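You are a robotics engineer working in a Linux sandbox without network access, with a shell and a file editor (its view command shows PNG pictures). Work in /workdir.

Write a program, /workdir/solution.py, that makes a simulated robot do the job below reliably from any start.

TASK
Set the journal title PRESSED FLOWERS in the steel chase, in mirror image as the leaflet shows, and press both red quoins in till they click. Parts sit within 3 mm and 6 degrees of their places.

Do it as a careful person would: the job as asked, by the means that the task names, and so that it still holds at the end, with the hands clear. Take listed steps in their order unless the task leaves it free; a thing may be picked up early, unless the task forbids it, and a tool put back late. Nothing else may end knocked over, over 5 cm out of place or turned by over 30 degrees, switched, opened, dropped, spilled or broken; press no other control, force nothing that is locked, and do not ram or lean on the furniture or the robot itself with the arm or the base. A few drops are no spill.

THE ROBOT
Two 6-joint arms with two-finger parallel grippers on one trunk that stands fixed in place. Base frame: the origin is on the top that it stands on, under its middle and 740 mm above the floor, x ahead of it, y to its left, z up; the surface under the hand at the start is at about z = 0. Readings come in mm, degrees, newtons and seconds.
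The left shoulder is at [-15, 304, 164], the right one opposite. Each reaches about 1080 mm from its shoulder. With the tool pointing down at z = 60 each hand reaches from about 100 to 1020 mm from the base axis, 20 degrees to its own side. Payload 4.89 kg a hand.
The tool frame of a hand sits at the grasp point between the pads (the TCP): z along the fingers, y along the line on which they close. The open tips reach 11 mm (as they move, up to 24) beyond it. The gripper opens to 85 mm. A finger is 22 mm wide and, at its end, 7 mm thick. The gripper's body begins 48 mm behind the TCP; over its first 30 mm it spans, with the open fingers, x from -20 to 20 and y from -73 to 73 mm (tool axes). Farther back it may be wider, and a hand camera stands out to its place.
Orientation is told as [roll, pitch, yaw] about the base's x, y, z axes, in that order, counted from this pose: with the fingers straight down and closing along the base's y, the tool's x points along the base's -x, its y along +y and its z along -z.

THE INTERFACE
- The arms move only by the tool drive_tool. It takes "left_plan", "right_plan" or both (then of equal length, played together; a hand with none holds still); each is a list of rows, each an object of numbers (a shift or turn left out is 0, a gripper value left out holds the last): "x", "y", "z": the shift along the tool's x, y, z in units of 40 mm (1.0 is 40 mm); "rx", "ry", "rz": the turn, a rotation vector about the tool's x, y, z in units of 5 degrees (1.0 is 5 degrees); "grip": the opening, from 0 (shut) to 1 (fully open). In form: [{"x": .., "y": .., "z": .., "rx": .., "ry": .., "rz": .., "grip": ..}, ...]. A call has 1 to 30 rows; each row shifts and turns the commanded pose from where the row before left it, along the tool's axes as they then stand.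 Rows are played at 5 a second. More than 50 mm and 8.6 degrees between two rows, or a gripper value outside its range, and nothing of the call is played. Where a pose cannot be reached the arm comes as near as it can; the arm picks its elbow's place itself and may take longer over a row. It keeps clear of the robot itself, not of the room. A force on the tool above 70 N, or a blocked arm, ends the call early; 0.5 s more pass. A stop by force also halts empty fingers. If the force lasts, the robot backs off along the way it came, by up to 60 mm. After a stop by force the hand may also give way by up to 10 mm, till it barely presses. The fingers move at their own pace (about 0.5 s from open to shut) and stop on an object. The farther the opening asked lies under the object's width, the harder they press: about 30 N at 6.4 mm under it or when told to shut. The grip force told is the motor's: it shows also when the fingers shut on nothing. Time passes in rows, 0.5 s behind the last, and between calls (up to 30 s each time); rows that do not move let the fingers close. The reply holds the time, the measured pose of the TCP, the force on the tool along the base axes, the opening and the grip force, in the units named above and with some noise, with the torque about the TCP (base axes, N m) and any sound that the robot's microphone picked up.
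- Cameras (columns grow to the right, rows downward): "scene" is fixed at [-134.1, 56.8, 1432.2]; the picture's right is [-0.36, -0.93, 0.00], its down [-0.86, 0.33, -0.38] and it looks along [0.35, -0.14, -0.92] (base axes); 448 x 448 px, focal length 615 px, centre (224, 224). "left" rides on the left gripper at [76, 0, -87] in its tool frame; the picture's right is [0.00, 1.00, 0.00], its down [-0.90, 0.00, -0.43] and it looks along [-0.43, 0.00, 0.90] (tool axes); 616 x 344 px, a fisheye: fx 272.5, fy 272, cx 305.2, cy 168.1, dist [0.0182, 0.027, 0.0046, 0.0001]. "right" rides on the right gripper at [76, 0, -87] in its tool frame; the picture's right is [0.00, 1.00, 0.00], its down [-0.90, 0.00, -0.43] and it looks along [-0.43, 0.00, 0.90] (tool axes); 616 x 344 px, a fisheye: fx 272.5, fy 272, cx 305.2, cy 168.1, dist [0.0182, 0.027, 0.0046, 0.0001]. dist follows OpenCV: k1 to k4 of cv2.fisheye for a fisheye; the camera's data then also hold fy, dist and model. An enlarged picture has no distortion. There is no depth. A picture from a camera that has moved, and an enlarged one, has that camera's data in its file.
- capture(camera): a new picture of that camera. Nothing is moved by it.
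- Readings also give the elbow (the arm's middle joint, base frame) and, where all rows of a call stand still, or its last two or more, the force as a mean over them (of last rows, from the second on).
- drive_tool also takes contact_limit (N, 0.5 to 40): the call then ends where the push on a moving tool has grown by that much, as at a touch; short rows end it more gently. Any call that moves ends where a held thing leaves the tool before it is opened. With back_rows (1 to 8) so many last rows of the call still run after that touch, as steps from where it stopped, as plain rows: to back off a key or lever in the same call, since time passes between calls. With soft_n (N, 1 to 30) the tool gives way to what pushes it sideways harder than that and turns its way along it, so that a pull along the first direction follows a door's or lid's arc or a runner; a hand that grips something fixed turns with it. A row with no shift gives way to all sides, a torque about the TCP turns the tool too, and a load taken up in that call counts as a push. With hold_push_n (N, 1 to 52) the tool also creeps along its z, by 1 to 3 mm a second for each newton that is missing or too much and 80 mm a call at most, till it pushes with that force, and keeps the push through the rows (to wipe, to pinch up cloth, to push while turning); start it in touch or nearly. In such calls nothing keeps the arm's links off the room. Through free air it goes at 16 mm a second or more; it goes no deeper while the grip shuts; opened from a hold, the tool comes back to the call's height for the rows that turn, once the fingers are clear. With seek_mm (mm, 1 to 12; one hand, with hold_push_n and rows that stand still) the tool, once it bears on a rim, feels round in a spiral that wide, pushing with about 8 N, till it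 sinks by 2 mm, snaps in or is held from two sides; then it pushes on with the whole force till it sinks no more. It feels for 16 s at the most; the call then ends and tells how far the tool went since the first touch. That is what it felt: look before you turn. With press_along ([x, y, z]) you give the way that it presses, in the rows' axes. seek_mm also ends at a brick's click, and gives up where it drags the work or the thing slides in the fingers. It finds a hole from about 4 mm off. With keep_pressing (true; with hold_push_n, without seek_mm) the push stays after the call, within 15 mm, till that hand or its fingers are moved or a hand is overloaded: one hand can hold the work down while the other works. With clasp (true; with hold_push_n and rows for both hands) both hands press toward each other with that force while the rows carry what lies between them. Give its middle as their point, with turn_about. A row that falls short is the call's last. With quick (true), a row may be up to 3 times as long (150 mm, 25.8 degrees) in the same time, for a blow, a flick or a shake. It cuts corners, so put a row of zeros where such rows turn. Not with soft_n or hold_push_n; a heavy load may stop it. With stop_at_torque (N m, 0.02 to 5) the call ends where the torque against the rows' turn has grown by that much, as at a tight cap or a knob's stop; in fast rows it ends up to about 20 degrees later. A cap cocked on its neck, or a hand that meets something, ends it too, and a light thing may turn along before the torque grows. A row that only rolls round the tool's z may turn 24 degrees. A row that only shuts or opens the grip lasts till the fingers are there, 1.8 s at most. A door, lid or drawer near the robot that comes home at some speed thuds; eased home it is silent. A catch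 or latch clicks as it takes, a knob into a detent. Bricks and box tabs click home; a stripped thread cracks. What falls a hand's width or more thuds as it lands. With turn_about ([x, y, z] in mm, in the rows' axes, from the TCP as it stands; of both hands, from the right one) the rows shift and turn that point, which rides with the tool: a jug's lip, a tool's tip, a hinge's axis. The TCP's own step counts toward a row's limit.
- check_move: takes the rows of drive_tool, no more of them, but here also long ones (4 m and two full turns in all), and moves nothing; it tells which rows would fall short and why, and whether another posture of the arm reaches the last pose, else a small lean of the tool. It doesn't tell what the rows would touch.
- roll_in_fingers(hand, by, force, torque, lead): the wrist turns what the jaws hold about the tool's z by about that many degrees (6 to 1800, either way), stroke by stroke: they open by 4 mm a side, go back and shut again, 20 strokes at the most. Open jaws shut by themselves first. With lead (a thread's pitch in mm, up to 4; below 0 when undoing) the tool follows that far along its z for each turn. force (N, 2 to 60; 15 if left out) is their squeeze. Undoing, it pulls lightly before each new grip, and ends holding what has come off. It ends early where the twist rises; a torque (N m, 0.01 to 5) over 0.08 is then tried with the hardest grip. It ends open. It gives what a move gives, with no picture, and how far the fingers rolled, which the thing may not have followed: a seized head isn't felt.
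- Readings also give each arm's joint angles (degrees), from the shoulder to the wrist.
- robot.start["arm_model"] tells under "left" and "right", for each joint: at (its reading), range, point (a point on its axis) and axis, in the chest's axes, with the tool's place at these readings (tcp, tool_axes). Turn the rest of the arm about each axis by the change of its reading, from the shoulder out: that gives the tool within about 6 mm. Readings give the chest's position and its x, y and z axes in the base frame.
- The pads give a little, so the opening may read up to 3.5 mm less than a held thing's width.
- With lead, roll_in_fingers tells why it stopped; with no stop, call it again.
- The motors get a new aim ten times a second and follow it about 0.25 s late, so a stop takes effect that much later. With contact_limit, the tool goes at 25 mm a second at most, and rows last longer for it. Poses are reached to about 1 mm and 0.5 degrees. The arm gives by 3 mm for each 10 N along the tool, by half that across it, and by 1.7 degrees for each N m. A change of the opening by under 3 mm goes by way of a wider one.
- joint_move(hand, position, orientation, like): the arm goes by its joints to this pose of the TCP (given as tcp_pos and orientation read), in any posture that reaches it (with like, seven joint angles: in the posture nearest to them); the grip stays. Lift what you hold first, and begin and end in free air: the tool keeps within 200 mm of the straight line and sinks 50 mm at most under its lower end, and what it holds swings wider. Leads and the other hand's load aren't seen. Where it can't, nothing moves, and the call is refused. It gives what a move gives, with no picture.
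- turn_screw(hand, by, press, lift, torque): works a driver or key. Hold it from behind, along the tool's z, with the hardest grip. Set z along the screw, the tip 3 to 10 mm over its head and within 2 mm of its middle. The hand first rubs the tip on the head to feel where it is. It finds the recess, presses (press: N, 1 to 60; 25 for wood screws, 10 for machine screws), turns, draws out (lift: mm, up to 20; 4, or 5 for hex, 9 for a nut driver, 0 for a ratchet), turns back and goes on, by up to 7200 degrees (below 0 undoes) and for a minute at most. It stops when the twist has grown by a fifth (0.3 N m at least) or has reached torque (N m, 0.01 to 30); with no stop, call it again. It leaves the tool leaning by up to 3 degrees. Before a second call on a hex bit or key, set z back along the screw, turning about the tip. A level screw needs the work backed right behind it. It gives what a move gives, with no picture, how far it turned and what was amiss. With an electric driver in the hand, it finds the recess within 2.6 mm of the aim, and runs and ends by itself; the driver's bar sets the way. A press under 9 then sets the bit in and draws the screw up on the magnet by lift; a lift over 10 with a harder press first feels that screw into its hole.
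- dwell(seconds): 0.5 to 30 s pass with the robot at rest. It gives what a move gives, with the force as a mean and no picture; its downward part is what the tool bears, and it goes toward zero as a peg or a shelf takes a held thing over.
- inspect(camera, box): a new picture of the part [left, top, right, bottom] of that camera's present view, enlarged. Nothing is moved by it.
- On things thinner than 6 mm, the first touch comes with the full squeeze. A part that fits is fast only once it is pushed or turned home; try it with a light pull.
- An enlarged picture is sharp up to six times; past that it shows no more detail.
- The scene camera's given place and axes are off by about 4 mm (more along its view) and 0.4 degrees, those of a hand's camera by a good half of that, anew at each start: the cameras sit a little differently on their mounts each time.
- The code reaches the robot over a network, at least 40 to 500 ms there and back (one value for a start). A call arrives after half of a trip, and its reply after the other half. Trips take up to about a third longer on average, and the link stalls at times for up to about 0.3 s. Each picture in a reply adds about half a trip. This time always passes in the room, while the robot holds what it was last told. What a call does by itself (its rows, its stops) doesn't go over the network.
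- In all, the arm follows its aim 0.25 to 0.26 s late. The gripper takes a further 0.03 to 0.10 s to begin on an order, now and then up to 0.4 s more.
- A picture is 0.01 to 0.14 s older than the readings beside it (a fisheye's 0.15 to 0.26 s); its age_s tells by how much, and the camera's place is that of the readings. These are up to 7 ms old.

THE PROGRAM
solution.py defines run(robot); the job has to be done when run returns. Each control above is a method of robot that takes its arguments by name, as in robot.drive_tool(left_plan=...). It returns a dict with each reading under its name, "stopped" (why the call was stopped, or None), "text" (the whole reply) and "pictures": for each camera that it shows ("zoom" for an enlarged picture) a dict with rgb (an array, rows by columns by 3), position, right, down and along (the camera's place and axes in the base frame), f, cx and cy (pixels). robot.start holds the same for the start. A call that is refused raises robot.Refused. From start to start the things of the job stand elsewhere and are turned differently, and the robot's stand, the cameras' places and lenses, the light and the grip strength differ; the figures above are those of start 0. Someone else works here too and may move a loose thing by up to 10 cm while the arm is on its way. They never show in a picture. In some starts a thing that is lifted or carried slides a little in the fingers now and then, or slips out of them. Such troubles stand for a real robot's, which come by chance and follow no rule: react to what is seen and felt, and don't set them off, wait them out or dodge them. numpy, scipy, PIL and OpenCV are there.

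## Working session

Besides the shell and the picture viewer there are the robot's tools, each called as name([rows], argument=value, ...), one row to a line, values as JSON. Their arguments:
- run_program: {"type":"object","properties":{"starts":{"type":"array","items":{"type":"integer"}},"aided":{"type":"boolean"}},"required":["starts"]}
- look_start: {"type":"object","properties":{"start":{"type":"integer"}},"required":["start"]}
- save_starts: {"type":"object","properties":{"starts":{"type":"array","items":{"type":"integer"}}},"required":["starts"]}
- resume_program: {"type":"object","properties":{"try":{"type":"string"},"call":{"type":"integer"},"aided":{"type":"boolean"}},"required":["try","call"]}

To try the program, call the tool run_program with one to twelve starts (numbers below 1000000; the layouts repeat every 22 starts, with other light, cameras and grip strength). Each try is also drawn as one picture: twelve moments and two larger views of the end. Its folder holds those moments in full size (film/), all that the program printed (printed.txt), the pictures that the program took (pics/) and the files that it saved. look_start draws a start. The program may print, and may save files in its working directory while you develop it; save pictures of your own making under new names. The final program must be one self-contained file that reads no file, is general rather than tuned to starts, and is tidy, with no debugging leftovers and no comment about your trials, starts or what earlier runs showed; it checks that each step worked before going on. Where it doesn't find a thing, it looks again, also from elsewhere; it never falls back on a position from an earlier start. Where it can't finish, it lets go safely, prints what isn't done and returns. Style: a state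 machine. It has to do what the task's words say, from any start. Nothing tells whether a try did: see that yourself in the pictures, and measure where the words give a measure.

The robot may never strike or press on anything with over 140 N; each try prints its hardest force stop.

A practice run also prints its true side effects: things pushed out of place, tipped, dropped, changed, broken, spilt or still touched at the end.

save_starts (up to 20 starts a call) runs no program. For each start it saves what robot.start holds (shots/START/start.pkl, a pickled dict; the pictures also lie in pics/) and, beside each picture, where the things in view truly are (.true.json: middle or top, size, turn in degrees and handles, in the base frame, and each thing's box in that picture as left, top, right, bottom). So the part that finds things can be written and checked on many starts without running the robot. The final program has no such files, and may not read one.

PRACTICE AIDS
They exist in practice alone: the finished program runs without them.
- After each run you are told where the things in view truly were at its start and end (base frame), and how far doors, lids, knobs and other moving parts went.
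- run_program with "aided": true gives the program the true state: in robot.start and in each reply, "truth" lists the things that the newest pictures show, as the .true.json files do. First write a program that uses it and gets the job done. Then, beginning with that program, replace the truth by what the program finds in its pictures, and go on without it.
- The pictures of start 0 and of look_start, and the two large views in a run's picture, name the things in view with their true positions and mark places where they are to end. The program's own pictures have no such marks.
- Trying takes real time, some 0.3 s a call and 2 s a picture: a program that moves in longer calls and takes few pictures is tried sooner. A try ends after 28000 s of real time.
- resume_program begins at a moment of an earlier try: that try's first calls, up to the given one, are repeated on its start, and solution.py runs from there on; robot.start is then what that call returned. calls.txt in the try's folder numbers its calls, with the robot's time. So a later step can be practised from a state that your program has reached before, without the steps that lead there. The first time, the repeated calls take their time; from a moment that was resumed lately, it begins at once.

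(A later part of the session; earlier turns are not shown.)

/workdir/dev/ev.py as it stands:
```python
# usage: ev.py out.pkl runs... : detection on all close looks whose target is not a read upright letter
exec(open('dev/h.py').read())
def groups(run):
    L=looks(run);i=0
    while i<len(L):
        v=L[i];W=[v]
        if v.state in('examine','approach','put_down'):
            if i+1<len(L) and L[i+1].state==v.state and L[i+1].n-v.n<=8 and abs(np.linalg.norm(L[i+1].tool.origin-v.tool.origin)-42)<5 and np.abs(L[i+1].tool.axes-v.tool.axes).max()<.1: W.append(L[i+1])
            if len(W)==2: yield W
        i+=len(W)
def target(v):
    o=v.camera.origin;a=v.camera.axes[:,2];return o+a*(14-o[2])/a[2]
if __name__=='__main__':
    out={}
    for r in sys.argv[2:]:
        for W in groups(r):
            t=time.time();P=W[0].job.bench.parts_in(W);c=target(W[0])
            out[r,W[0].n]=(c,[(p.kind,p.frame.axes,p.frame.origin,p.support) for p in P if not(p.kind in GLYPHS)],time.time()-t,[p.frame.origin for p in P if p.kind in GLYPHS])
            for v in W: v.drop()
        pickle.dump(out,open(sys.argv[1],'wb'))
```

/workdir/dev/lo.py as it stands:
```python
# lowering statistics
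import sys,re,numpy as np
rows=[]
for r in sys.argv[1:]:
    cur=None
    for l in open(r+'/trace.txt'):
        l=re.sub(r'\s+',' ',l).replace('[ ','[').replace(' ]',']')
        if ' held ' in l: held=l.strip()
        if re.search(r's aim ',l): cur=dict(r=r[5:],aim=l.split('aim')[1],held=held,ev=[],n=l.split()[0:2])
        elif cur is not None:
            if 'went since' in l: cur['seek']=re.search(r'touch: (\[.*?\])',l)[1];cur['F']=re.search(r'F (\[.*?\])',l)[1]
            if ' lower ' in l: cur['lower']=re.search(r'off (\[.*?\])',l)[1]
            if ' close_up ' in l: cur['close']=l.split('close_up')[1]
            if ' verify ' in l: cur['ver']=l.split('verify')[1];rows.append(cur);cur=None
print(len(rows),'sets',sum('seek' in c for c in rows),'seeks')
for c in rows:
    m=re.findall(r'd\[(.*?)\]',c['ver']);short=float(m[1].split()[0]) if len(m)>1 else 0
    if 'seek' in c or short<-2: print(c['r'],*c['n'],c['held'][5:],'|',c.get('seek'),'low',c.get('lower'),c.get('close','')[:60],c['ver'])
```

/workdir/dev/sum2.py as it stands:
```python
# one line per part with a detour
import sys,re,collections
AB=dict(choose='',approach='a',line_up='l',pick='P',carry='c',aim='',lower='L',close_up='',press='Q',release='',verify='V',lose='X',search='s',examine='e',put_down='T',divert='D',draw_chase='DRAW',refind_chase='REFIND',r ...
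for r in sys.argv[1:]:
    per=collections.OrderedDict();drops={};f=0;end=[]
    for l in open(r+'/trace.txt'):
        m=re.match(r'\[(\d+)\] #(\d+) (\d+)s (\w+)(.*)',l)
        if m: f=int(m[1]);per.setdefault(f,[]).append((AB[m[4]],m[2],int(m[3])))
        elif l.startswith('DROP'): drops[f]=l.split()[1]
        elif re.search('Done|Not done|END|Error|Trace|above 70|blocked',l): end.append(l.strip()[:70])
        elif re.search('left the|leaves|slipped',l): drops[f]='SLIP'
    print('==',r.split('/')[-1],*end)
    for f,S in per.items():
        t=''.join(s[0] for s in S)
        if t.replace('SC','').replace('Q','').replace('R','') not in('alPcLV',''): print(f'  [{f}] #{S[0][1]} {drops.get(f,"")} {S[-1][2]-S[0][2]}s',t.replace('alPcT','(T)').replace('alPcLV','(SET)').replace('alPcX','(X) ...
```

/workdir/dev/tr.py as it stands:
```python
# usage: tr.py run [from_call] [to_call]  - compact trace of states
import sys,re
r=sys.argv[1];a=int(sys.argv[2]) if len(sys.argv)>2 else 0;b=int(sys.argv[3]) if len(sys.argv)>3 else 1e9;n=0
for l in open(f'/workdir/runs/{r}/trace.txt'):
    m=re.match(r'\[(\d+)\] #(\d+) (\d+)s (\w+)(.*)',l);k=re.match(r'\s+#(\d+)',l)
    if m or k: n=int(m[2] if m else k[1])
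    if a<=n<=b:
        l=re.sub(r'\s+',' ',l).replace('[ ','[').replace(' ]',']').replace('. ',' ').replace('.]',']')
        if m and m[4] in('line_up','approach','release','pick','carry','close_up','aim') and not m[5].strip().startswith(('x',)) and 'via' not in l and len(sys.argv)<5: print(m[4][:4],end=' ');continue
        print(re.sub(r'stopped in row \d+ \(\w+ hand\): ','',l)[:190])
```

run_program(starts=[95,97,98,99,101,102,103,105,107,109,110,112])

```text
start 95: the program ran to its end; ended at 1498 s after 1107 calls; force stops 0; side effects: none; picture: runs/028_start95/film.png
truly, at the start (base frame, mm): steel chase middle [300.0, 10.0, 7.0], turned -90.0 degrees; letter p block middle [211.0, 53.0, 12.0], turned -101.0 degrees; letter r block middle [500.0, -300.0, 12.0], turned 14.0 degrees; letter e block middle [277.0, 261.0, 18.0], turned -144.0 degrees; letter s block middle [55.0, -235.0, 12.0], turned 110.0 degrees; letter s block middle [283.0, -400.0, 12.0], turned -7.0 degrees; letter e block middle [399.0, 69.0, 12.0], turned 134.0 degrees; letter d block middle [384.0, -82.0, 12.0], turned -179.0 degrees; wide spacer block middle [209.0, 116.0, 10.0], turned -155.0 degrees; letter f block middle [130.0, 259.0, 12.0], turned -41.0 degrees; letter l block middle [109.0, 167.0, 12.0], turned -4.0 degrees; letter o block middle [121.0, 111.0, 12.0], turned -7.0 degrees; letter w block middle [400.0, -11.0, 12.0], turned 77.0 degrees; letter e block middle [440.0, 35.0, 12.0], turned 164.0 degrees; letter r block middle [365.0, 377.0, 12.0], turned -172.0 degrees; letter s block middle [183.0, -45.0, 12.0], turned -121.0 degrees
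truly, at the end (base frame, mm): steel chase middle [300.0, 10.0, 7.0], turned -90.0 degrees; letter p block middle [325.0, -58.0, 16.0], turned -90.0 degrees; letter r block middle [275.0, 33.0, 16.0], turned -90.0 degrees; letter e block middle [325.0, -23.0, 16.0], turned -90.0 degrees; letter s block middle [325.0, 9.0, 16.0], turned -90.0 degrees; letter s block middle [275.0, 50.0, 16.0], turned -90.0 degrees; letter e block middle [325.0, 25.0, 16.0], turned -90.0 degrees; letter d block middle [325.0, 43.0, 16.0], turned -90.0 degrees; wide spacer block middle [325.0, 62.0, 14.0], turned -90.0 degrees; letter f block middle [275.0, -59.0, 16.0], turned -90.0 degrees; letter l block middle [274.0, -43.0, 16.0], turned -90.0 degrees; letter o block middle [275.0, -26.0, 16.0], turned -90.0 degrees; letter w block middle [274.0, -4.0, 16.0], turned -90.0 degrees; letter e block middle [275.0, 16.0, 16.0], turned -90.0 degrees; letter r block middle [325.0, -40.0, 16.0], turned -90.0 degrees; letter s block middle [324.0, -7.0, 16.0], turned -90.0 degrees
Done. 
END filled 18 real 1921s

start 97: the program ran to its end; ended at 1744 s after 1303 calls; force stops 0; side effects: none; picture: runs/028_start97/film.png
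truly, at the start (base frame, mm): steel chase middle [327.0, -88.0, 7.0], turned -179.0 degrees; letter p block middle [366.0, 127.0, 12.0], turned -17.0 degrees; letter r block middle [274.0, -190.0, 18.0], turned -109.0 degrees; letter e block middle [162.0, 61.0, 12.0], turned -89.0 degrees; letter s block middle [183.0, -50.0, 12.0], turned 77.0 degrees; letter s block middle [230.0, -323.0, 18.0], turned -92.0 degrees; letter e block middle [176.0, 4.0, 12.0], turned 69.0 degrees; letter d block middle [322.0, 120.0, 12.0], turned 87.0 degrees; wide spacer block middle [120.0, -106.0, 10.0], turned 68.0 degrees; letter f block middle [218.0, 31.0, 12.0], turned 86.0 degrees; letter l block middle [132.0, 18.0, 12.0], turned 123.0 degrees; letter o block middle [276.0, 43.0, 12.0], turned 36.0 degrees; letter w block middle [298.0, -381.0, 12.0], turned -91.0 degrees; letter e block middle [112.0, 249.0, 12.0], turned 109.0 degrees; letter r block middle [465.0, 370.0, 12.0], turned 146.0 degrees; letter s block middle [205.0, -424.0, 12.0], turned -70.0 degrees
truly, at the end (base frame, mm): steel chase middle [327.0, -88.0, 7.0], turned -179.0 degrees; letter p block middle [259.0, -114.0, 16.0], turned -179.0 degrees; letter r block middle [350.0, -62.0, 16.0], turned -179.0 degrees; letter e block middle [294.0, -114.0, 16.0], turned -179.0 degrees; letter s block middle [367.0, -62.0, 16.0], turned -179.0 degrees; letter s block middle [326.0, -113.0, 16.0], turned -179.0 degrees; letter e block middle [343.0, -113.0, 16.0], turned -179.0 degrees; letter d block middle [361.0, -113.0, 16.0], turned -179.0 degrees; wide spacer block middle [380.0, -112.0, 14.0], turned 1.0 degrees; letter f block middle [258.0, -64.0, 16.0], turned -179.0 degrees; letter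 l block middle [273.0, -64.0, 16.0], turned -179.0 degrees; letter o block middle [291.0, -63.0, 16.0], turned -179.0 degrees; letter w block middle [312.0, -63.0, 16.0], turned -179.0 degrees; letter e block middle [333.0, -63.0, 16.0], turned -179.0 degrees; letter r block middle [277.0, -114.0, 16.0], turned -179.0 degrees; letter s block middle [310.0, -113.0, 16.0], turned -179.0 degrees
Done. 
END filled 18 real 2250s

start 98: the program ran to its end; ended at 1522 s after 979 calls; force stops 0; side effects: none; picture: runs/028_start98/film.png
truly, at the start (base frame, mm): steel chase middle [259.0, 46.0, 7.0], turned -91.0 degrees; letter p block middle [42.0, 220.0, 12.0], turned -98.0 degrees; letter r block middle [149.0, -37.0, 12.0], turned -61.0 degrees; letter e block middle [147.0, 174.0, 12.0], turned 44.0 degrees; letter s block middle [285.0, -372.0, 12.0], turned 115.0 degrees; letter s block middle [394.0, -77.0, 12.0], turned -157.0 degrees; letter e block middle [387.0, 213.0, 12.0], turned -25.0 degrees; letter d block middle [366.0, -3.0, 12.0], turned -176.0 degrees; wide spacer block middle [269.0, -83.0, 10.0], turned 27.0 degrees; letter f block middle [49.0, 160.0, 12.0], turned -152.0 degrees; letter l block middle [315.0, 279.0, 18.0], turned 97.0 degrees; letter o block middle [394.0, 370.0, 12.0], turned 1.0 degrees; letter w block middle [233.0, -215.0, 18.0], turned 145.0 degrees; letter e block middle [301.0, 376.0, 18.0], turned -90.0 degrees; letter r block middle [89.0, 87.0, 12.0], turned -73.0 degrees; letter s block middle [324.0, -133.0, 18.0], turned 170.0 degrees
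truly, at the end (base frame, mm): steel chase middle [259.0, 46.0, 7.0], turned -91.0 degrees; letter p block middle [283.0, -22.0, 16.0], turned -91.0 degrees; letter r block middle [234.0, 69.0, 16.0], turned -91.0 degrees; letter e block middle [234.0, 52.0, 16.0], turned -91.0 degrees; letter s block middle [234.0, 87.0, 16.0], turned -91.0 degrees; letter s block middle [283.0, 29.0, 16.0], turned -91.0 degrees; letter e block middle [283.0, 13.0, 16.0], turned -91.0 degrees; letter d block middle [285.0, 79.0, 16.0], turned -91.0 degrees; wide spacer block middle [284.0, 97.0, 14.0], turned 89.0 degrees; letter f block middle [233.0, -22.0, 16.0], turned -91.0 degrees; letter l block middle [233.0, -7.0, 16.0], turned -91.0 degrees; letter o block middle [233.0, 10.0, 16.0], turned 89.0 degrees; letter w block middle [234.0, 32.0, 16.0], turned -91.0 degrees; letter e block middle [285.0, 61.0, 16.0], turned -91.0 degrees; letter r block middle [283.0, -5.0, 16.0], turned -91.0 degrees; letter s block middle [284.0, 45.0, 16.0], turned -91.0 degrees
Done. 
END filled 18 real 1826s

start 99: the program ran to its end; ended at 1552 s after 965 calls; force stops 0; side effects: none; picture: runs/028_start99/film.png
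truly, at the start (base frame, mm): steel chase middle [300.0, 10.0, 7.0], turned -90.0 degrees; letter p block middle [441.0, 98.0, 12.0], turned -150.0 degrees; letter r block middle [431.0, -204.0, 12.0], turned -27.0 degrees; letter e block middle [406.0, -78.0, 12.0], turned 140.0 degrees; letter s block middle [320.0, -152.0, 12.0], turned 95.0 degrees; letter s block middle [351.0, -412.0, 12.0], turned 130.0 degrees; letter e block middle [225.0, 291.0, 18.0], turned 88.0 degrees; letter d block middle [445.0, 156.0, 12.0], turned -175.0 degrees; wide spacer block middle [237.0, -131.0, 10.0], turned 176.0 degrees; letter f block middle [407.0, 30.0, 12.0], turned -45.0 degrees; letter l block middle [207.0, 72.0, 12.0], turned -10.0 degrees; letter o block middle [374.0, 133.0, 12.0], turned 47.0 degrees; letter w block middle [257.0, -222.0, 18.0], turned -60.0 degrees; letter e block middle [442.0, 232.0, 12.0], turned 152.0 degrees; letter r block middle [151.0, 22.0, 12.0], turned 72.0 degrees; letter s block middle [448.0, -268.0, 12.0], turned -125.0 degrees
truly, at the end (base frame, mm): steel chase middle [300.0, 10.0, 7.0], turned -90.0 degrees; letter p block middle [325.0, -58.0, 16.0], turned -90.0 degrees; letter r block middle [325.0, -40.0, 16.0], turned -90.0 degrees; letter e block middle [325.0, -23.0, 16.0], turned -90.0 degrees; letter s block middle [325.0, -7.0, 16.0], turned -90.0 degrees; letter s block middle [325.0, 9.0, 16.0], turned -90.0 degrees; letter e block middle [275.0, 16.0, 16.0], turned -90.0 degrees; letter d block middle [325.0, 43.0, 16.0], turned -90.0 degrees; wide spacer block middle [325.0, 62.0, 14.0], turned 90.0 degrees; letter f block middle [275.0, -59.0, 16.0], turned -90.0 degrees; letter l block middle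 [275.0, -43.0, 16.0], turned -90.0 degrees; letter o block middle [275.0, -26.0, 16.0], turned 90.0 degrees; letter w block middle [275.0, -4.0, 16.0], turned -90.0 degrees; letter e block middle [324.0, 25.0, 16.0], turned -90.0 degrees; letter r block middle [275.0, 33.0, 16.0], turned -89.0 degrees; letter s block middle [275.0, 51.0, 16.0], turned -90.0 degrees
Done. 
END filled 18 real 1854s

start 101: the program ran to its end; ended at 1244 s after 880 calls; force stops 0; side effects: none; picture: runs/028_start101/film.png
truly, at the start (base frame, mm): steel chase middle [301.0, -88.0, 7.0], turned 96.0 degrees; letter p block middle [432.0, 192.0, 12.0], turned 35.0 degrees; letter r block middle [226.0, -366.0, 18.0], turned -41.0 degrees; letter e block middle [279.0, 294.0, 12.0], turned 95.0 degrees; letter s block middle [317.0, -499.0, 12.0], turned 0.0 degrees; letter s block middle [365.0, -352.0, 18.0], turned -150.0 degrees; letter e block middle [100.0, 65.0, 12.0], turned -60.0 degrees; letter d block middle [190.0, 12.0, 12.0], turned -66.0 degrees; wide spacer block middle [198.0, -35.0, 10.0], turned -161.0 degrees; letter f block middle [296.0, 67.0, 18.0], turned -1.0 degrees; letter l block middle [227.0, 70.0, 18.0], turned -107.0 degrees; letter o block middle [117.0, 157.0, 12.0], turned -35.0 degrees; letter w block middle [261.0, -421.0, 18.0], turned -5.0 degrees; letter e block middle [356.0, 307.0, 12.0], turned 8.0 degrees; letter r block middle [294.0, 219.0, 18.0], turned -43.0 degrees; letter s block middle [443.0, -383.0, 12.0], turned -27.0 degrees
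truly, at the end (base frame, mm): steel chase middle [300.0, -88.0, 7.0], turned 96.0 degrees; letter p block middle [268.0, -23.0, 16.0], turned 96.0 degrees; letter r block middle [327.0, -109.0, 16.0], turned 96.0 degrees; letter e block middle [272.0, -58.0, 16.0], turned 96.0 degrees; letter s block middle [329.0, -126.0, 16.0], turned 96.0 degrees; letter s block middle [275.0, -90.0, 16.0], turned 96.0 degrees; letter e block middle [325.0, -92.0, 16.0], turned 96.0 degrees; letter d block middle [279.0, -124.0, 16.0], turned 96.0 degrees; wide spacer block middle [281.0, -142.0, 14.0], turned -84.0 degrees; letter f block middle [318.0, -17.0, 16.0], turned 96.0 degrees; letter l block middle [320.0, -33.0, 16.0], turned 96.0 degrees; letter o block middle [322.0, -50.0, 16.0], turned -84.0 degrees; letter w block middle [324.0, -71.0, 16.0], turned 96.0 degrees; letter e block middle [277.0, -106.0, 16.0], turned 96.0 degrees; letter r block middle [270.0, -41.0, 16.0], turned 96.0 degrees; letter s block middle [274.0, -74.0, 16.0], turned 96.0 degrees
Done. 
END filled 18 real 1720s

start 102: the program ran to its end; ended at 939 s after 751 calls; force stops 0; side effects: none; picture: runs/028_start102/film.png
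truly, at the start (base frame, mm): steel chase middle [264.0, 63.0, 7.0], turned -89.0 degrees; letter p block middle [420.0, 363.0, 12.0], turned -95.0 degrees; letter r block middle [435.0, -285.0, 12.0], turned 111.0 degrees; letter e block middle [356.0, 118.0, 12.0], turned -70.0 degrees; letter s block middle [133.0, -37.0, 12.0], turned 171.0 degrees; letter s block middle [100.0, -150.0, 12.0], turned -105.0 degrees; letter e block middle [210.0, 245.0, 18.0], turned -173.0 degrees; letter d block middle [208.0, 187.0, 12.0], turned 3.0 degrees; wide spacer block middle [367.0, -17.0, 10.0], turned -57.0 degrees; letter f block middle [390.0, 173.0, 12.0], turned -150.0 degrees; letter l block middle [142.0, 125.0, 12.0], turned 116.0 degrees; letter o block middle [287.0, 366.0, 18.0], turned 180.0 degrees; letter w block middle [386.0, 74.0, 12.0], turned -51.0 degrees; letter e block middle [176.0, -21.0, 12.0], turned -13.0 degrees; letter r block middle [332.0, 264.0, 18.0], turned 31.0 degrees; letter s block middle [224.0, -142.0, 18.0], turned -173.0 degrees
truly, at the end (base frame, mm): steel chase middle [264.0, 62.0, 7.0], turned -89.0 degrees; letter p block middle [290.0, -5.0, 16.0], turned -89.0 degrees; letter r block middle [238.0, 85.0, 16.0], turned -89.0 degrees; letter e block middle [290.0, 30.0, 16.0], turned -89.0 degrees; letter s block middle [238.0, 102.0, 16.0], turned -88.0 degrees; letter s block middle [289.0, 46.0, 16.0], turned -89.0 degrees; letter e block middle [239.0, 68.0, 16.0], turned -89.0 degrees; letter d block middle [288.0, 97.0, 16.0], turned -89.0 degrees; wide spacer block middle [288.0, 115.0, 14.0], turned -89.0 degrees; letter f block middle [240.0, -6.0, 16.0], turned -89.0 degrees; letter l block middle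 [240.0, 9.0, 16.0], turned -89.0 degrees; letter o block middle [239.0, 26.0, 16.0], turned -89.0 degrees; letter w block middle [239.0, 48.0, 16.0], turned -89.0 degrees; letter e block middle [288.0, 79.0, 16.0], turned -89.0 degrees; letter r block middle [290.0, 13.0, 16.0], turned -89.0 degrees; letter s block middle [288.0, 63.0, 16.0], turned -89.0 degrees
Done. 
END filled 18 real 1220s

start 103: the program ran to its end; ended at 926 s after 754 calls; force stops 0; side effects: none; picture: runs/028_start103/film.png
truly, at the start (base frame, mm): steel chase middle [329.0, 77.0, 7.0], turned -78.0 degrees; letter p block middle [299.0, 223.0, 12.0], turned 109.0 degrees; letter r block middle [170.0, -41.0, 12.0], turned -52.0 degrees; letter e block middle [269.0, 321.0, 18.0], turned 17.0 degrees; letter s block middle [114.0, 208.0, 12.0], turned -155.0 degrees; letter s block middle [221.0, -219.0, 18.0], turned -140.0 degrees; letter e block middle [219.0, 44.0, 12.0], turned 160.0 degrees; letter d block middle [189.0, 189.0, 12.0], turned -155.0 degrees; wide spacer block middle [449.0, 69.0, 10.0], turned 26.0 degrees; letter f block middle [282.0, 277.0, 18.0], turned 154.0 degrees; letter l block middle [379.0, 277.0, 18.0], turned -48.0 degrees; letter o block middle [413.0, 463.0, 12.0], turned 172.0 degrees; letter w block middle [92.0, -140.0, 12.0], turned -169.0 degrees; letter e block middle [69.0, 259.0, 12.0], turned 84.0 degrees; letter r block middle [435.0, 175.0, 12.0], turned 173.0 degrees; letter s block middle [265.0, -128.0, 18.0], turned -38.0 degrees
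truly, at the end (base frame, mm): steel chase middle [329.0, 77.0, 7.0], turned -78.0 degrees; letter p block middle [367.0, 16.0, 16.0], turned -78.0 degrees; letter r block middle [363.0, 33.0, 16.0], turned -79.0 degrees; letter e block middle [304.0, 78.0, 16.0], turned -78.0 degrees; letter s block middle [297.0, 112.0, 16.0], turned -79.0 degrees; letter s block middle [354.0, 81.0, 16.0], turned -79.0 degrees; letter e block middle [361.0, 50.0, 16.0], turned -79.0 degrees; letter d block middle [347.0, 114.0, 16.0], turned -79.0 degrees; wide spacer block middle [344.0, 133.0, 14.0], turned 101.0 degrees; letter f block middle [318.0, 5.0, 16.0], turned -78.0 degrees; letter l block middle [316.0, 20.0, 16.0], turned -78.0 degrees; letter o block middle [312.0, 37.0, 16.0], turned 102.0 degrees; letter w block middle [308.0, 58.0, 16.0], turned -78.0 degrees; letter e block middle [351.0, 97.0, 16.0], turned -79.0 degrees; letter r block middle [301.0, 95.0, 16.0], turned -78.0 degrees; letter s block middle [357.0, 66.0, 16.0], turned -79.0 degrees
Done. 
END filled 18 real 1199s

start 105: the program ran to its end; ended at 1207 s after 959 calls; force stops 0; side effects: none; picture: runs/028_start105/film.png
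truly, at the start (base frame, mm): steel chase middle [333.0, -90.0, 7.0], turned 88.0 degrees; letter p block middle [438.0, 79.0, 12.0], turned 112.0 degrees; letter r block middle [214.0, -516.0, 12.0], turned 94.0 degrees; letter e block middle [450.0, 21.0, 12.0], turned 34.0 degrees; letter s block middle [442.0, -42.0, 12.0], turned -24.0 degrees; letter s block middle [440.0, -465.0, 12.0], turned 134.0 degrees; letter e block middle [126.0, -48.0, 12.0], turned 178.0 degrees; letter d block middle [329.0, 107.0, 18.0], turned 57.0 degrees; wide spacer block middle [202.0, -203.0, 10.0], turned -90.0 degrees; letter f block middle [154.0, -202.0, 12.0], turned -6.0 degrees; letter l block middle [159.0, 238.0, 12.0], turned -129.0 degrees; letter o block middle [170.0, -90.0, 12.0], turned -31.0 degrees; letter w block middle [441.0, -231.0, 12.0], turned 90.0 degrees; letter e block middle [400.0, 314.0, 12.0], turned -154.0 degrees; letter r block middle [226.0, -108.0, 12.0], turned 5.0 degrees; letter s block middle [436.0, -170.0, 12.0], turned 170.0 degrees
truly, at the end (base frame, mm): steel chase middle [333.0, -91.0, 7.0], turned 87.0 degrees; letter p block middle [311.0, -22.0, 16.0], turned 87.0 degrees; letter r block middle [310.0, -39.0, 16.0], turned 87.0 degrees; letter e block middle [309.0, -57.0, 16.0], turned 87.0 degrees; letter s block middle [356.0, -132.0, 16.0], turned 87.0 degrees; letter s block middle [309.0, -73.0, 16.0], turned 87.0 degrees; letter e block middle [358.0, -98.0, 16.0], turned 87.0 degrees; letter d block middle [306.0, -123.0, 16.0], turned 87.0 degrees; wide spacer block middle [306.0, -141.0, 14.0], turned -93.0 degrees; letter f block middle [361.0, -23.0, 16.0], turned 87.0 degrees; letter l block middle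 [360.0, -39.0, 16.0], turned 87.0 degrees; letter o block middle [359.0, -56.0, 16.0], turned -93.0 degrees; letter w block middle [358.0, -78.0, 16.0], turned 87.0 degrees; letter e block middle [307.0, -105.0, 16.0], turned 87.0 degrees; letter r block middle [357.0, -115.0, 16.0], turned 87.0 degrees; letter s block middle [308.0, -89.0, 16.0], turned 87.0 degrees
Done. 
END filled 18 real 1680s

start 107: the program ran to its end; ended at 353 s after 241 calls; force stops 0; side effects: none; picture: runs/028_start107/film.png
truly, at the start (base frame, mm): steel chase middle [300.0, 10.0, 7.0], turned -90.0 degrees; letter p block middle [419.0, 70.0, 12.0], turned -4.0 degrees; letter r block middle [85.0, -162.0, 12.0], turned -62.0 degrees; letter e block middle [345.0, 201.0, 18.0], turned -91.0 degrees; letter s block middle [406.0, -28.0, 12.0], turned -89.0 degrees; letter s block middle [386.0, -79.0, 12.0], turned -53.0 degrees; letter e block middle [420.0, 406.0, 12.0], turned -132.0 degrees; letter d block middle [123.0, 266.0, 12.0], turned 175.0 degrees; wide spacer block middle [241.0, -329.0, 16.0], turned -8.0 degrees; letter f block middle [291.0, -123.0, 12.0], turned -163.0 degrees; letter l block middle [368.0, 410.0, 12.0], turned 76.0 degrees; letter o block middle [415.0, 11.0, 12.0], turned 163.0 degrees; letter w block middle [212.0, -238.0, 18.0], turned -51.0 degrees; letter e block middle [216.0, -126.0, 12.0], turned 22.0 degrees; letter r block middle [387.0, 223.0, 18.0], turned 24.0 degrees; letter s block middle [331.0, -184.0, 18.0], turned 44.0 degrees
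truly, at the end (base frame, mm): steel chase middle [300.0, 10.0, 7.0], turned -90.0 degrees; letter p block middle [392.0, -7.0, 9.0], turned 97.0 degrees; letter r block middle [85.0, -162.0, 12.0], turned -62.0 degrees; letter e block middle [345.0, 201.0, 18.0], turned -91.0 degrees; letter s block middle [406.0, -30.0, 12.0], turned -85.0 degrees; letter s block middle [386.0, -79.0, 12.0], turned -53.0 degrees; letter e block middle [420.0, 406.0, 12.0], turned -132.0 degrees; letter d block middle [123.0, 266.0, 12.0], turned 175.0 degrees; wide spacer block middle [241.0, -329.0, 16.0], turned -8.0 degrees; letter f block middle [291.0, -123.0, 12.0], turned -163.0 degrees; letter l block middle [368.0, 410.0, 12.0], turned 76.0 degrees; letter o block middle [416.0, 11.0, 12.0], turned 165.0 degrees; letter w block middle [212.0, -238.0, 18.0], turned -51.0 degrees; letter e block middle [216.0, -126.0, 12.0], turned 22.0 degrees; letter r block middle [387.0, 223.0, 18.0], turned 24.0 degrees; letter s block middle [331.0, -184.0, 18.0], turned 44.0 degrees
Not done (found no P within reach). Still to be set: P, R, E, S, S, E, D, wide spacer, F, L, O, W, E, R, S, narrow spacer, quoin, quoin
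END filled 0 real 562s

start 109: the program ran to its end; ended at 1576 s after 1144 calls; force stops 0; side effects: none; picture: runs/028_start109/film.png
truly, at the start (base frame, mm): steel chase middle [232.0, 56.0, 7.0], turned 23.0 degrees; letter p block middle [207.0, 199.0, 12.0], turned 174.0 degrees; letter r block middle [140.0, -192.0, 12.0], turned 29.0 degrees; letter e block middle [441.0, 199.0, 12.0], turned 105.0 degrees; letter s block middle [128.0, -99.0, 12.0], turned -136.0 degrees; letter s block middle [417.0, 10.0, 12.0], turned 87.0 degrees; letter e block middle [447.0, 271.0, 12.0], turned 140.0 degrees; letter d block middle [284.0, 477.0, 12.0], turned -97.0 degrees; wide spacer block middle [502.0, -146.0, 10.0], turned 43.0 degrees; letter f block middle [392.0, 177.0, 12.0], turned -137.0 degrees; letter o block middle [406.0, 128.0, 12.0], turned -4.0 degrees; letter w block middle [214.0, -299.0, 12.0], turned -61.0 degrees; letter e block middle [251.0, 192.0, 12.0], turned 118.0 degrees; letter r block middle [461.0, 411.0, 12.0], turned -75.0 degrees; letter s block middle [409.0, 51.0, 12.0], turned 127.0 degrees; narrow spacer block middle [457.0, -229.0, 10.0], turned 61.0 degrees
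truly, at the end (base frame, mm): steel chase middle [231.0, 57.0, 7.0], turned 22.0 degrees; letter p block middle [284.0, 106.0, 16.0], turned 22.0 degrees; letter r block middle [219.0, 25.0, 16.0], turned 22.0 degrees; letter e block middle [235.0, 32.0, 16.0], turned 22.0 degrees; letter s block middle [203.0, 19.0, 16.0], turned 22.0 degrees; letter s block middle [222.0, 80.0, 16.0], turned 22.0 degrees; letter e block middle [252.0, 93.0, 16.0], turned 22.0 degrees; letter d block middle [190.0, 67.0, 16.0], turned 22.0 degrees; wide spacer block middle [173.0, 60.0, 14.0], turned 22.0 degrees; letter f block middle [304.0, 60.0, 16.0], turned 22.0 degrees; letter l block middle [290.0, 53.0, 16.0], turned 22.0 degrees; letter o block middle [273.0, 48.0, 16.0], turned 22.0 degrees; letter w block middle [253.0, 39.0, 16.0], turned 22.0 degrees; letter e block middle [207.0, 74.0, 16.0], turned 22.0 degrees; letter r block middle [268.0, 99.0, 16.0], turned 22.0 degrees; letter s block middle [237.0, 86.0, 16.0], turned 22.0 degrees
Done. 
END filled 18 real 2093s

start 110: the program ran to its end; ended at 1183 s after 941 calls; force stops 0; side effects: none; picture: runs/028_start110/film.png
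truly, at the start (base frame, mm): steel chase middle [295.0, -50.0, 7.0], turned 80.0 degrees; letter p block middle [137.0, -2.0, 12.0], turned -50.0 degrees; letter r block middle [264.0, -349.0, 18.0], turned 176.0 degrees; letter e block middle [385.0, 88.0, 12.0], turned -105.0 degrees; letter s block middle [168.0, -106.0, 12.0], turned -3.0 degrees; letter s block middle [127.0, -304.0, 12.0], turned 174.0 degrees; letter e block middle [400.0, -4.0, 12.0], turned 38.0 degrees; letter d block middle [138.0, -55.0, 12.0], turned 43.0 degrees; wide spacer block middle [432.0, -118.0, 10.0], turned -111.0 degrees; letter f block middle [256.0, 85.0, 12.0], turned -56.0 degrees; letter l block middle [88.0, 104.0, 12.0], turned -46.0 degrees; letter o block middle [470.0, 209.0, 12.0], turned 178.0 degrees; letter w block middle [439.0, -263.0, 12.0], turned 173.0 degrees; letter e block middle [261.0, 166.0, 18.0], turned -168.0 degrees; letter r block middle [394.0, 43.0, 12.0], turned -168.0 degrees; letter s block middle [426.0, -166.0, 12.0], turned 52.0 degrees
truly, at the end (base frame, mm): steel chase middle [294.0, -50.0, 7.0], turned 80.0 degrees; letter p block middle [282.0, 21.0, 16.0], turned 80.0 degrees; letter r block middle [315.0, -77.0, 16.0], turned 80.0 degrees; letter e block middle [267.0, -61.0, 16.0], turned 80.0 degrees; letter s block middle [269.0, -45.0, 16.0], turned 80.0 degrees; letter s block middle [311.0, -94.0, 16.0], turned 80.0 degrees; letter e block middle [275.0, -13.0, 16.0], turned 80.0 degrees; letter d block middle [264.0, -78.0, 16.0], turned 80.0 degrees; wide spacer block middle [260.0, -96.0, 14.0], turned -100.0 degrees; letter f block middle [331.0, 13.0, 16.0], turned 80.0 degrees; letter l block middle [329.0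, -2.0, 16.0], turned 80.0 degrees; letter o block middle [325.0, -19.0, 16.0], turned -100.0 degrees; letter w block middle [321.0, -40.0, 16.0], turned 80.0 degrees; letter e block middle [318.0, -60.0, 16.0], turned 80.0 degrees; letter r block middle [278.0, 4.0, 16.0], turned 80.0 degrees; letter s block middle [273.0, -29.0, 16.0], turned 80.0 degrees
Done. 
END filled 18 real 1567s

start 112: the program ran to its end; ended at 1444 s after 1138 calls; force stops 0; side effects: none; picture: runs/028_start112/film.png
truly, at the start (base frame, mm): steel chase middle [337.0, -5.0, 7.0], turned 91.0 degrees; letter p block middle [123.0, -14.0, 12.0], turned 116.0 degrees; letter r block middle [351.0, -131.0, 12.0], turned -108.0 degrees; letter e block middle [134.0, 176.0, 12.0], turned 142.0 degrees; letter s block middle [509.0, -243.0, 12.0], turned -73.0 degrees; letter s block middle [459.0, -294.0, 12.0], turned 55.0 degrees; letter e block middle [223.0, 280.0, 18.0], turned 137.0 degrees; letter d block middle [433.0, -101.0, 12.0], turned 45.0 degrees; wide spacer block middle [190.0, 89.0, 10.0], turned 71.0 degrees; letter f block middle [437.0, -21.0, 12.0], turned 59.0 degrees; letter l block middle [188.0, -31.0, 12.0], turned 114.0 degrees; letter o block middle [441.0, 247.0, 12.0], turned -168.0 degrees; letter w block middle [348.0, -426.0, 12.0], turned -77.0 degrees; letter e block middle [452.0, 356.0, 12.0], turned 93.0 degrees; letter r block middle [331.0, 233.0, 18.0], turned 97.0 degrees; letter s block middle [363.0, -297.0, 18.0], turned 20.0 degrees
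truly, at the end (base frame, mm): steel chase middle [337.0, -5.0, 7.0], turned 92.0 degrees; letter p block middle [311.0, 62.0, 16.0], turned 92.0 degrees; letter r block middle [311.0, 44.0, 16.0], turned 92.0 degrees; letter e block middle [311.0, 27.0, 16.0], turned 92.0 degrees; letter s block middle [363.0, -45.0, 16.0], turned 92.0 degrees; letter s block middle [311.0, 11.0, 16.0], turned 92.0 degrees; letter e block middle [312.0, -21.0, 16.0], turned 92.0 degrees; letter d block middle [313.0, -39.0, 16.0], turned 92.0 degrees; wide spacer block middle [313.0, -58.0, 14.0], turned -88.0 degrees; letter f block middle [360.0, 64.0, 16.0], turned 92.0 degrees; letter l block middle [361.0, 49.0, 16.0], turned 91.0 degrees; letter o block middle [362.0, 31.0, 16.0], turned -89.0 degrees; letter w block middle [362.0, 10.0, 16.0], turned 91.0 degrees; letter e block middle [363.0, -11.0, 16.0], turned 91.0 degrees; letter r block middle [362.0, -28.0, 16.0], turned 92.0 degrees; letter s block middle [312.0, -5.0, 16.0], turned 92.0 degrees
Not done (too many attempts to get the part into the chase). Still to be set: quoin, quoin
END filled 16 real 1971s
```

```bash
cd /workdir; grep -c DROP runs/028_*/trace.txt | tr '\n' ' '; python3 dev/sum2.py runs/028_* | cut -c1-200 | grep -v "^  .*s R*\(SC\)*\((T)\)*\((X)s\)*\((T)\)*\((SET)\|alPcLQV\)R*$"; python3 dev/lo.py runs/028_* | cut -c1-230 | head -20
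```

```text
runs/028_start101/trace.txt:4 runs/028_start102/trace.txt:5 runs/028_start103/trace.txt:4 runs/028_start105/trace.txt:6 runs/028_start107/trace.txt:1 runs/028_start109/trace.txt:5 runs/028_start110/trace.txt:3 runs/028_start112/trace.txt:7 runs/028_start95/trace.txt:5 runs/028_start97/trace.txt:8 runs/028_start98/trace.txt:4 runs/028_start99/trace.txt:5 == 028_start101 Done. END filled 18 real 1720s
  [1] #89 R 111s (X)se(T)R(SET)
  [8] #332 F 257s (X)se(T)e(T)(T)(SET)
  [14] #689 S 100s (X)se(T)R(SET)
== 028_start102 Done. END filled 18 real 1220s
  [8] #245 F 141s (X)se(T)(T)(SET)
  [12] #440  43s alP(SET)
  [17] #626 quoin 145s (X)se(T)R(T)alPcLQV
== 028_start103 Done. END filled 18 real 1199s
  [0] #0 P 113s SC(X)se(SET)
  [6] #223 D 167s (X)see(T)Re(T)(SET)
  [8] #389 F 84s (X)se(T)R(SET)
== 028_start105 Done. END filled 18 real 1680s
  [1] #91 R 157s (X)see(T)R(T)(SET)
  [3] #234 S 72s (X)se(SET)
  [8] #405  69s alalP(T)(SET)
  [13] #610 R 114s e(T)(X)s(SET)
  [14] #699 S 140s (X)seRe(T)(SET)
== 028_start107 Not done (found no P within reach). Still to be set: P, R, E, S, S, E, END filled 0 real 562s
  [0] #0 P 338s SC(X)seResssssssssssssssssssssssss
== 028_start109 Done. END filled 18 real 2093s
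  [7] #246 wide 220s (T)(X)se(T)R(T)(SET)
  [12] #543  326s e(T)e(T)ealPcDcT(T)al(T)(SET)
  [14] #805 S 87s as(T)(X)s(SET)
  [16] #918 quoin 174s R(X)sealalalal(T)RalPcLQV
  [17] #1051  108s (T)alPcDcTalPcLQV
== 028_start110 Done. END filled 18 real 1567s
  [0] #0  149s SCalal(T)(SET)
  [6] #210  55s al(T)(SET)
  [7] #252 wide 74s (X)see(SET)
  [13] #430  57s al(T)(SET)
  [14] #472  114s sssssssssssss(T)(SET)
  [16] #631 quoin 220s RalPXs(X)sasalPalPalPalPalPalPalPalP(T)alPcLQV
  [17] #829  123s ssssssssssssal(T)alPcLQV
== 028_start112 Not done (too many attempts to get the part into the chase). Still to  END filled 16 real 1971s
  [0] #0  138s SCalalas(SET)
  [5] #222  84s alal(T)(SET)
  [7] #300 wide 130s (X)seR(T)(SET)
  [10] #464 O 106s (X)se(T)R(SET)
  [12] #568  172s e(T)e(T)(SET)
  [15] #791 narrow 126s (X)see(T)R(SET)
  [16] #892 quoin 252s R(X)seRalPcLBcLBcLBDcTRalPcLBcLBcLBDcTRalPcLBcLBcLBDcTRalalPcL
== 028_start95 Done. END filled 18 real 1921s
  [7] #227 wide 127s (X)seR(T)(SET)
  [8] #325 SLIP 283s (T)(X)seealPXse(T)Re(T)(SET)
  [14] #644 S 229s (T)(X)se(T)e(T)(SET)
  [15] #815 narrow 174s (X)seRalPalPalP(T)(SET)
  [17] #982 quoin 155s (T)(X)se(T)RalPcLQV
== 028_start97 Done. END filled 18 real 2250s
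  [0] #0 P 170s SC(X)se(T)R(SET)
  [1] #122 R 87s (X)seRas(SET)
  [3] #211 S 168s (X)se(T)R(T)(SET)
  [4] #336  62s alP(T)(SET)
  [10] #536 O 251s (X)seRe(T)(T)se(T)(SET)
  [13] #797  293s asasasasasasasasasasasasasasasasalas(T)(SET)
  [14] #974 S 75s (X)see(SET)
  [17] #1147 quoin 173s (T)(X)se(T)R(T)alPcLQV
== 028_start98 Done. END filled 18 real 1826s
  [1] #82 R 164s (X)see(T)R(T)(SET)
  [7] #293 wide 141s (X)se(T)R(SET)
  [13] #495  129s e(T)(SET)
  [14] #572 S 345s (T)(X)seealPXsee(T)Re(T)(T)(SET)
== 028_start99 Done. END filled 18 real 1854s
  [3] #136 S 146s (X)se(T)R(SET)
  [6] #269 D 378s (X)se(T)Reeal(T)e(T)(SET)
  [7] #506 wide 186s alPXs(X)se(T)R(T)(SET)
196 sets 2 seeks
028_start105 [2] #221 s0.98 d[-0.3 1.11 -0.85] rot[0. -0.25 -0.03] | [-1.6, -1.2, -7.7] low [-1.85 0.71 0.63]  off [2.35 0.78 1.23] F[-0.6 -2.33 1.1]   E s0.97 chase d[-0.05 -0.02 0.] d[-0.17 0.59 0.] 
028_start97 [1] #175 s0.98 d[0.1 -0.5 -0.12] rot[0. -0.26 0.16] | [-0.7, 0.4, -7.6] low [0.33 0.65 0.25]  off [2.83 0.62 0.85] F[-1.52 -1.69 0.]   R s0.98 chase d[0.13 -0.25 0.] d[-0.2 0.34 0.] 
```

```bash
cd /workdir; python3 dev/tr.py 028_start107 55 250 | cut -c1-200 | grep -v "choose $" | head -40; cat dev/show.py
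```

```text
[0] #66 69s choose P [419.43 71.04 11.5] s0.95 left [0 0 -5] op36.0 
appr line pick DROP P row 7 of 12 [37.87 41.26 79.5] 
carr [0] #76 94s lose 
[0] #77 97s search | bloc@[67.5 25 15.5]up[0 0 1]s0.00 wide@[17.6 92.7 11.5]up[0 0 1]s0.88 
[0] #80 114s examine | wide@[17.6 92.7 11.5]up[0 0 1]s0.88 
[0] #96 114s review amiss [] empty [0, 1, 2, 3, 4, 5, 6, 7, 8, 9, 10, 11, 12, 13, 14, 15, 16, 17] 
[0] #96 146s examine thin*:2 | thin@[17.3 92.3 7.9]up[-1 0 0]s0.79 
[0] #131 154s search | thin@[17.3 92.3 7.9]up[-1 0 0]s0.79 
[0] #134 163s search | thin@[17.3 92.3 7.9]up[-1 0 0]s0.79 
[0] #137 169s search | thin@[17.3 92.3 7.9]up[-1 0 0]s0.79 
[0] #140 176s search | thin@[17.3 92.3 7.9]up[-1 0 0]s0.79 
[0] #144 182s search | thin@[17.3 92.3 7.9]up[-1 0 0]s0.79 
[0] #147 189s search | thin@[17.3 92.3 7.9]up[-1 0 0]s0.79 
[0] #151 197s search | thin@[17.3 92.3 7.9]up[-1 0 0]s0.79 
[0] #158 205s search | thin@[17.3 92.3 7.9]up[-1 0 0]s0.79 
[0] #162 210s search | thin@[17.3 92.3 7.9]up[-1 0 0]s0.79 
[0] #165 217s search | thin@[17.3 92.3 7.9]up[-1 0 0]s0.79 
[0] #169 229s search | thin@[17.3 92.3 7.9]up[-1 0 0]s0.79 
[0] #174 235s search | thin@[17.3 92.3 7.9]up[-1 0 0]s0.79 
[0] #178 242s search | thin@[17.3 92.3 7.9]up[-1 0 0]s0.79 
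[0] #183 249s search | thin@[17.3 92.3 7.9]up[-1 0 0]s0.79 
[0] #187 259s search | thin@[17.3 92.3 7.9]up[-1 0 0]s0.79 
[0] #196 264s search | thin@[17.3 92.3 7.9]up[-1 0 0]s0.79 
[0] #199 278s search | thin@[17.3 92.3 7.9]up[-1 0 0]s0.79 
[0] #205 285s search | thin@[17.3 92.3 7.9]up[-1 0 0]s0.79 
[0] #212 292s search | thin@[17.3 92.3 7.9]up[-1 0 0]s0.79 
[0] #215 300s search | thin@[17.3 92.3 7.9]up[-1 0 0]s0.79 
[0] #219 308s search | thin@[17.3 92.3 7.9]up[-1 0 0]s0.79 
[0] #223 315s search | thin@[17.3 92.3 7.9]up[-1 0 0]s0.79 
[0] #226 329s search | thin@[17.3 92.3 7.9]up[-1 0 0]s0.79 
[0] #231 334s search | thin@[17.3 92.3 7.9]up[-1 0 0]s0.79 
[0] #234 340s search | thin@[17.3 92.3 7.9]up[-1 0 0]s0.79 
Not done (found no P within reach) Still to be set: P, R, E, S, S, E, D, wide spacer, F, L, O, W, E, R, S, narrow spacer, quoin, quoin 
END filled 0 real 562s 
# usage: show.py run from to [max] [cols] - re-runs detection on the looks and draws it
exec(open('dev/h.py').read())
r,a,b=sys.argv[1],int(sys.argv[2]),int(sys.argv[3]);mx=int(sys.argv[4]) if len(sys.argv)>4 else 12
L=[v for v in looks('runs/'+r) if a<=v.n<=b];ims=[];i=0
while i<len(L) and len(ims)<mx:
    v=L[i];W=[v]
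    if i+1<len(L) and L[i+1].state==v.state and L[i+1].n-v.n<=4 and v.state in('examine','approach','put_down') and abs(np.linalg.norm(L[i+1].tool.origin-v.tool.origin)-40)<4: W.append(L[i+1])
    i+=len(W);bench=v.job.bench;t=time.time();P=bench.parts_in(W)
    print(v.n,v.state,len(W),*[f"{p.kind[:4]}{p.frame.origin.round(1)}up{p.frame.axes[2].round(1)}s{p.support:.2f}" for p in P],f'{time.time()-t:.1f}s')
    for w in (W if 'both' in sys.argv else W[:1]):
        im=cv2.resize(draw(w,[(p.kind,p.frame,f'{p.kind[:4]}{p.support:.2f}') for p in P]),(616,616));cv2.putText(im,f'{w.n} {w.state}',(5,25),0,.9,(0,0,255),2);ims.append(im)
sheet(ims,4,0.5)
```

```bash
cd /workdir; sed -i 's/abs(np.linalg.norm(L\[i+1\].tool.origin-v.tool.origin)-40)<4/abs(np.linalg.norm(L[i+1].tool.origin-v.tool.origin)-47)<5/' dev/show.py; grep -n "40)<4\|-40" dev/ev.py dev/crop.py dev/tp.py; python3 dev/tr.py 028_start112 892 1010 | cut -c1-200 | grep -v "choose $" | head -50; cat dev/crop.py
```

```text
[16] #892 1173s review amiss [] empty [16, 17] 
[16] #895 1173s choose quoin [164.7 -91.92 10.5] s0.91 right [0 0 51] op36.0 
appr line pick DROP quoin [4.71 -0.59 4.52] 
carr [16] #915 1200s lose 
[16] #916 1204s search | quoi@[-68.5 25 14.5]up[0 0 1]s0.00 
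[16] #920 1223s examine | cpu5 
[16] #936 1235s review amiss [] empty [16, 17] 
[16] #940 1235s choose quoin [433.85 22.13 10.5] s0.92 right [0 0 131] op36.0 
appr line pick  held s0.73 d[0.72 1.45 -0.57] rot[-0 -0 -0.02] 
carr aim  #961 touch pos [315.1, -79.7, 61.7] F [0.1, -0.7, 1.0] op 24.0 ['heard: snap'] ['heard'] 
[16] #959 1258s lower off [-0.64 -0.84 21.98] F[-0.7 -0.08 1] 
[16] #961 1259s back_out 
 held s0.73 d[-0.15 0.58 -0.23] rot[0 -0 0.07] 
carr aim  #968 touch pos [315.1, -78.8, 61.7] F [-0.6, 0.2, 1.1] op 24.0 
[16] #966 1263s lower off [0.09 -0.32 22.21] F[0.22 0.59 1.1] 
[16] #968 1264s back_out 
 held s0.72 d[-0.08 -0.25 0.91] rot[-0 1.97 -0] 
carr aim  #975 touch pos [315.8, -79.2, 61.5] F [-0.4, -0.3, 0.3] op 24.0 
[16] #973 1269s lower off [0.67 -1 21.29] F[-0.29 0.41 0.3] 
[16] #975 1270s back_out 
[16] #976 1270s divert 
 held s0.93 d[-0.66 -0.46 0.28] rot[0 0 -0.13] 
carr  #982 touch pos [213.8, -4.7, 36.4] F [-1.1, 0.8, 1.3] op 24.0 
[16] #979 1285s put_down | 
[16] #991 1288s review amiss [] empty [16, 17] 
[16] #994 1288s choose quoin [209.32 0.45 10.5] s0.92 right [0 0 119] op36.0 
appr line pick  held s0.73 d[0.52 1.93 -1.04] rot[0 0 -0.38] 
carr 
# usage: crop.py run:n[,n..] ... crops round the picture centre
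exec(open('dev/h.py').read())
ims=[];h=int(__import__('os').environ.get('H',150))
for a in sys.argv[1:]:
    r,ns=a.split(':');L=looks('runs/'+r.replace('_','_start'));sel=[]
    for n in ns.split(','):
        if '-' in n: lo,hi=map(int,n.split('-'));sel+=[v for v in L if lo<=v.n<=hi]
        else: sel.append(min(L,key=lambda v:abs(v.n-int(n))))
    for v in sel:
        c=np.array(v.rgb.shape[:2])//2;im=cv2.resize(v.rgb[c[0]-h:c[0]+h,c[1]-h:c[1]+h,::-1],(250,250),interpolation=cv2.INTER_AREA);cv2.putText(im,f'{r[4:]} {v.n} {v.state[:4]}',(3,15),0,.5,(0,255,255),1);ims.append(im)
sheet(ims[:20],5,1)
```

```bash
cd /workdir; python3 dev/show.py 028_start112 916 940 8
```

```text
920 search 1 1.5s
923 examine 2 1.7s
931 examine 2 4.4s
940 review 1 2.1s
```

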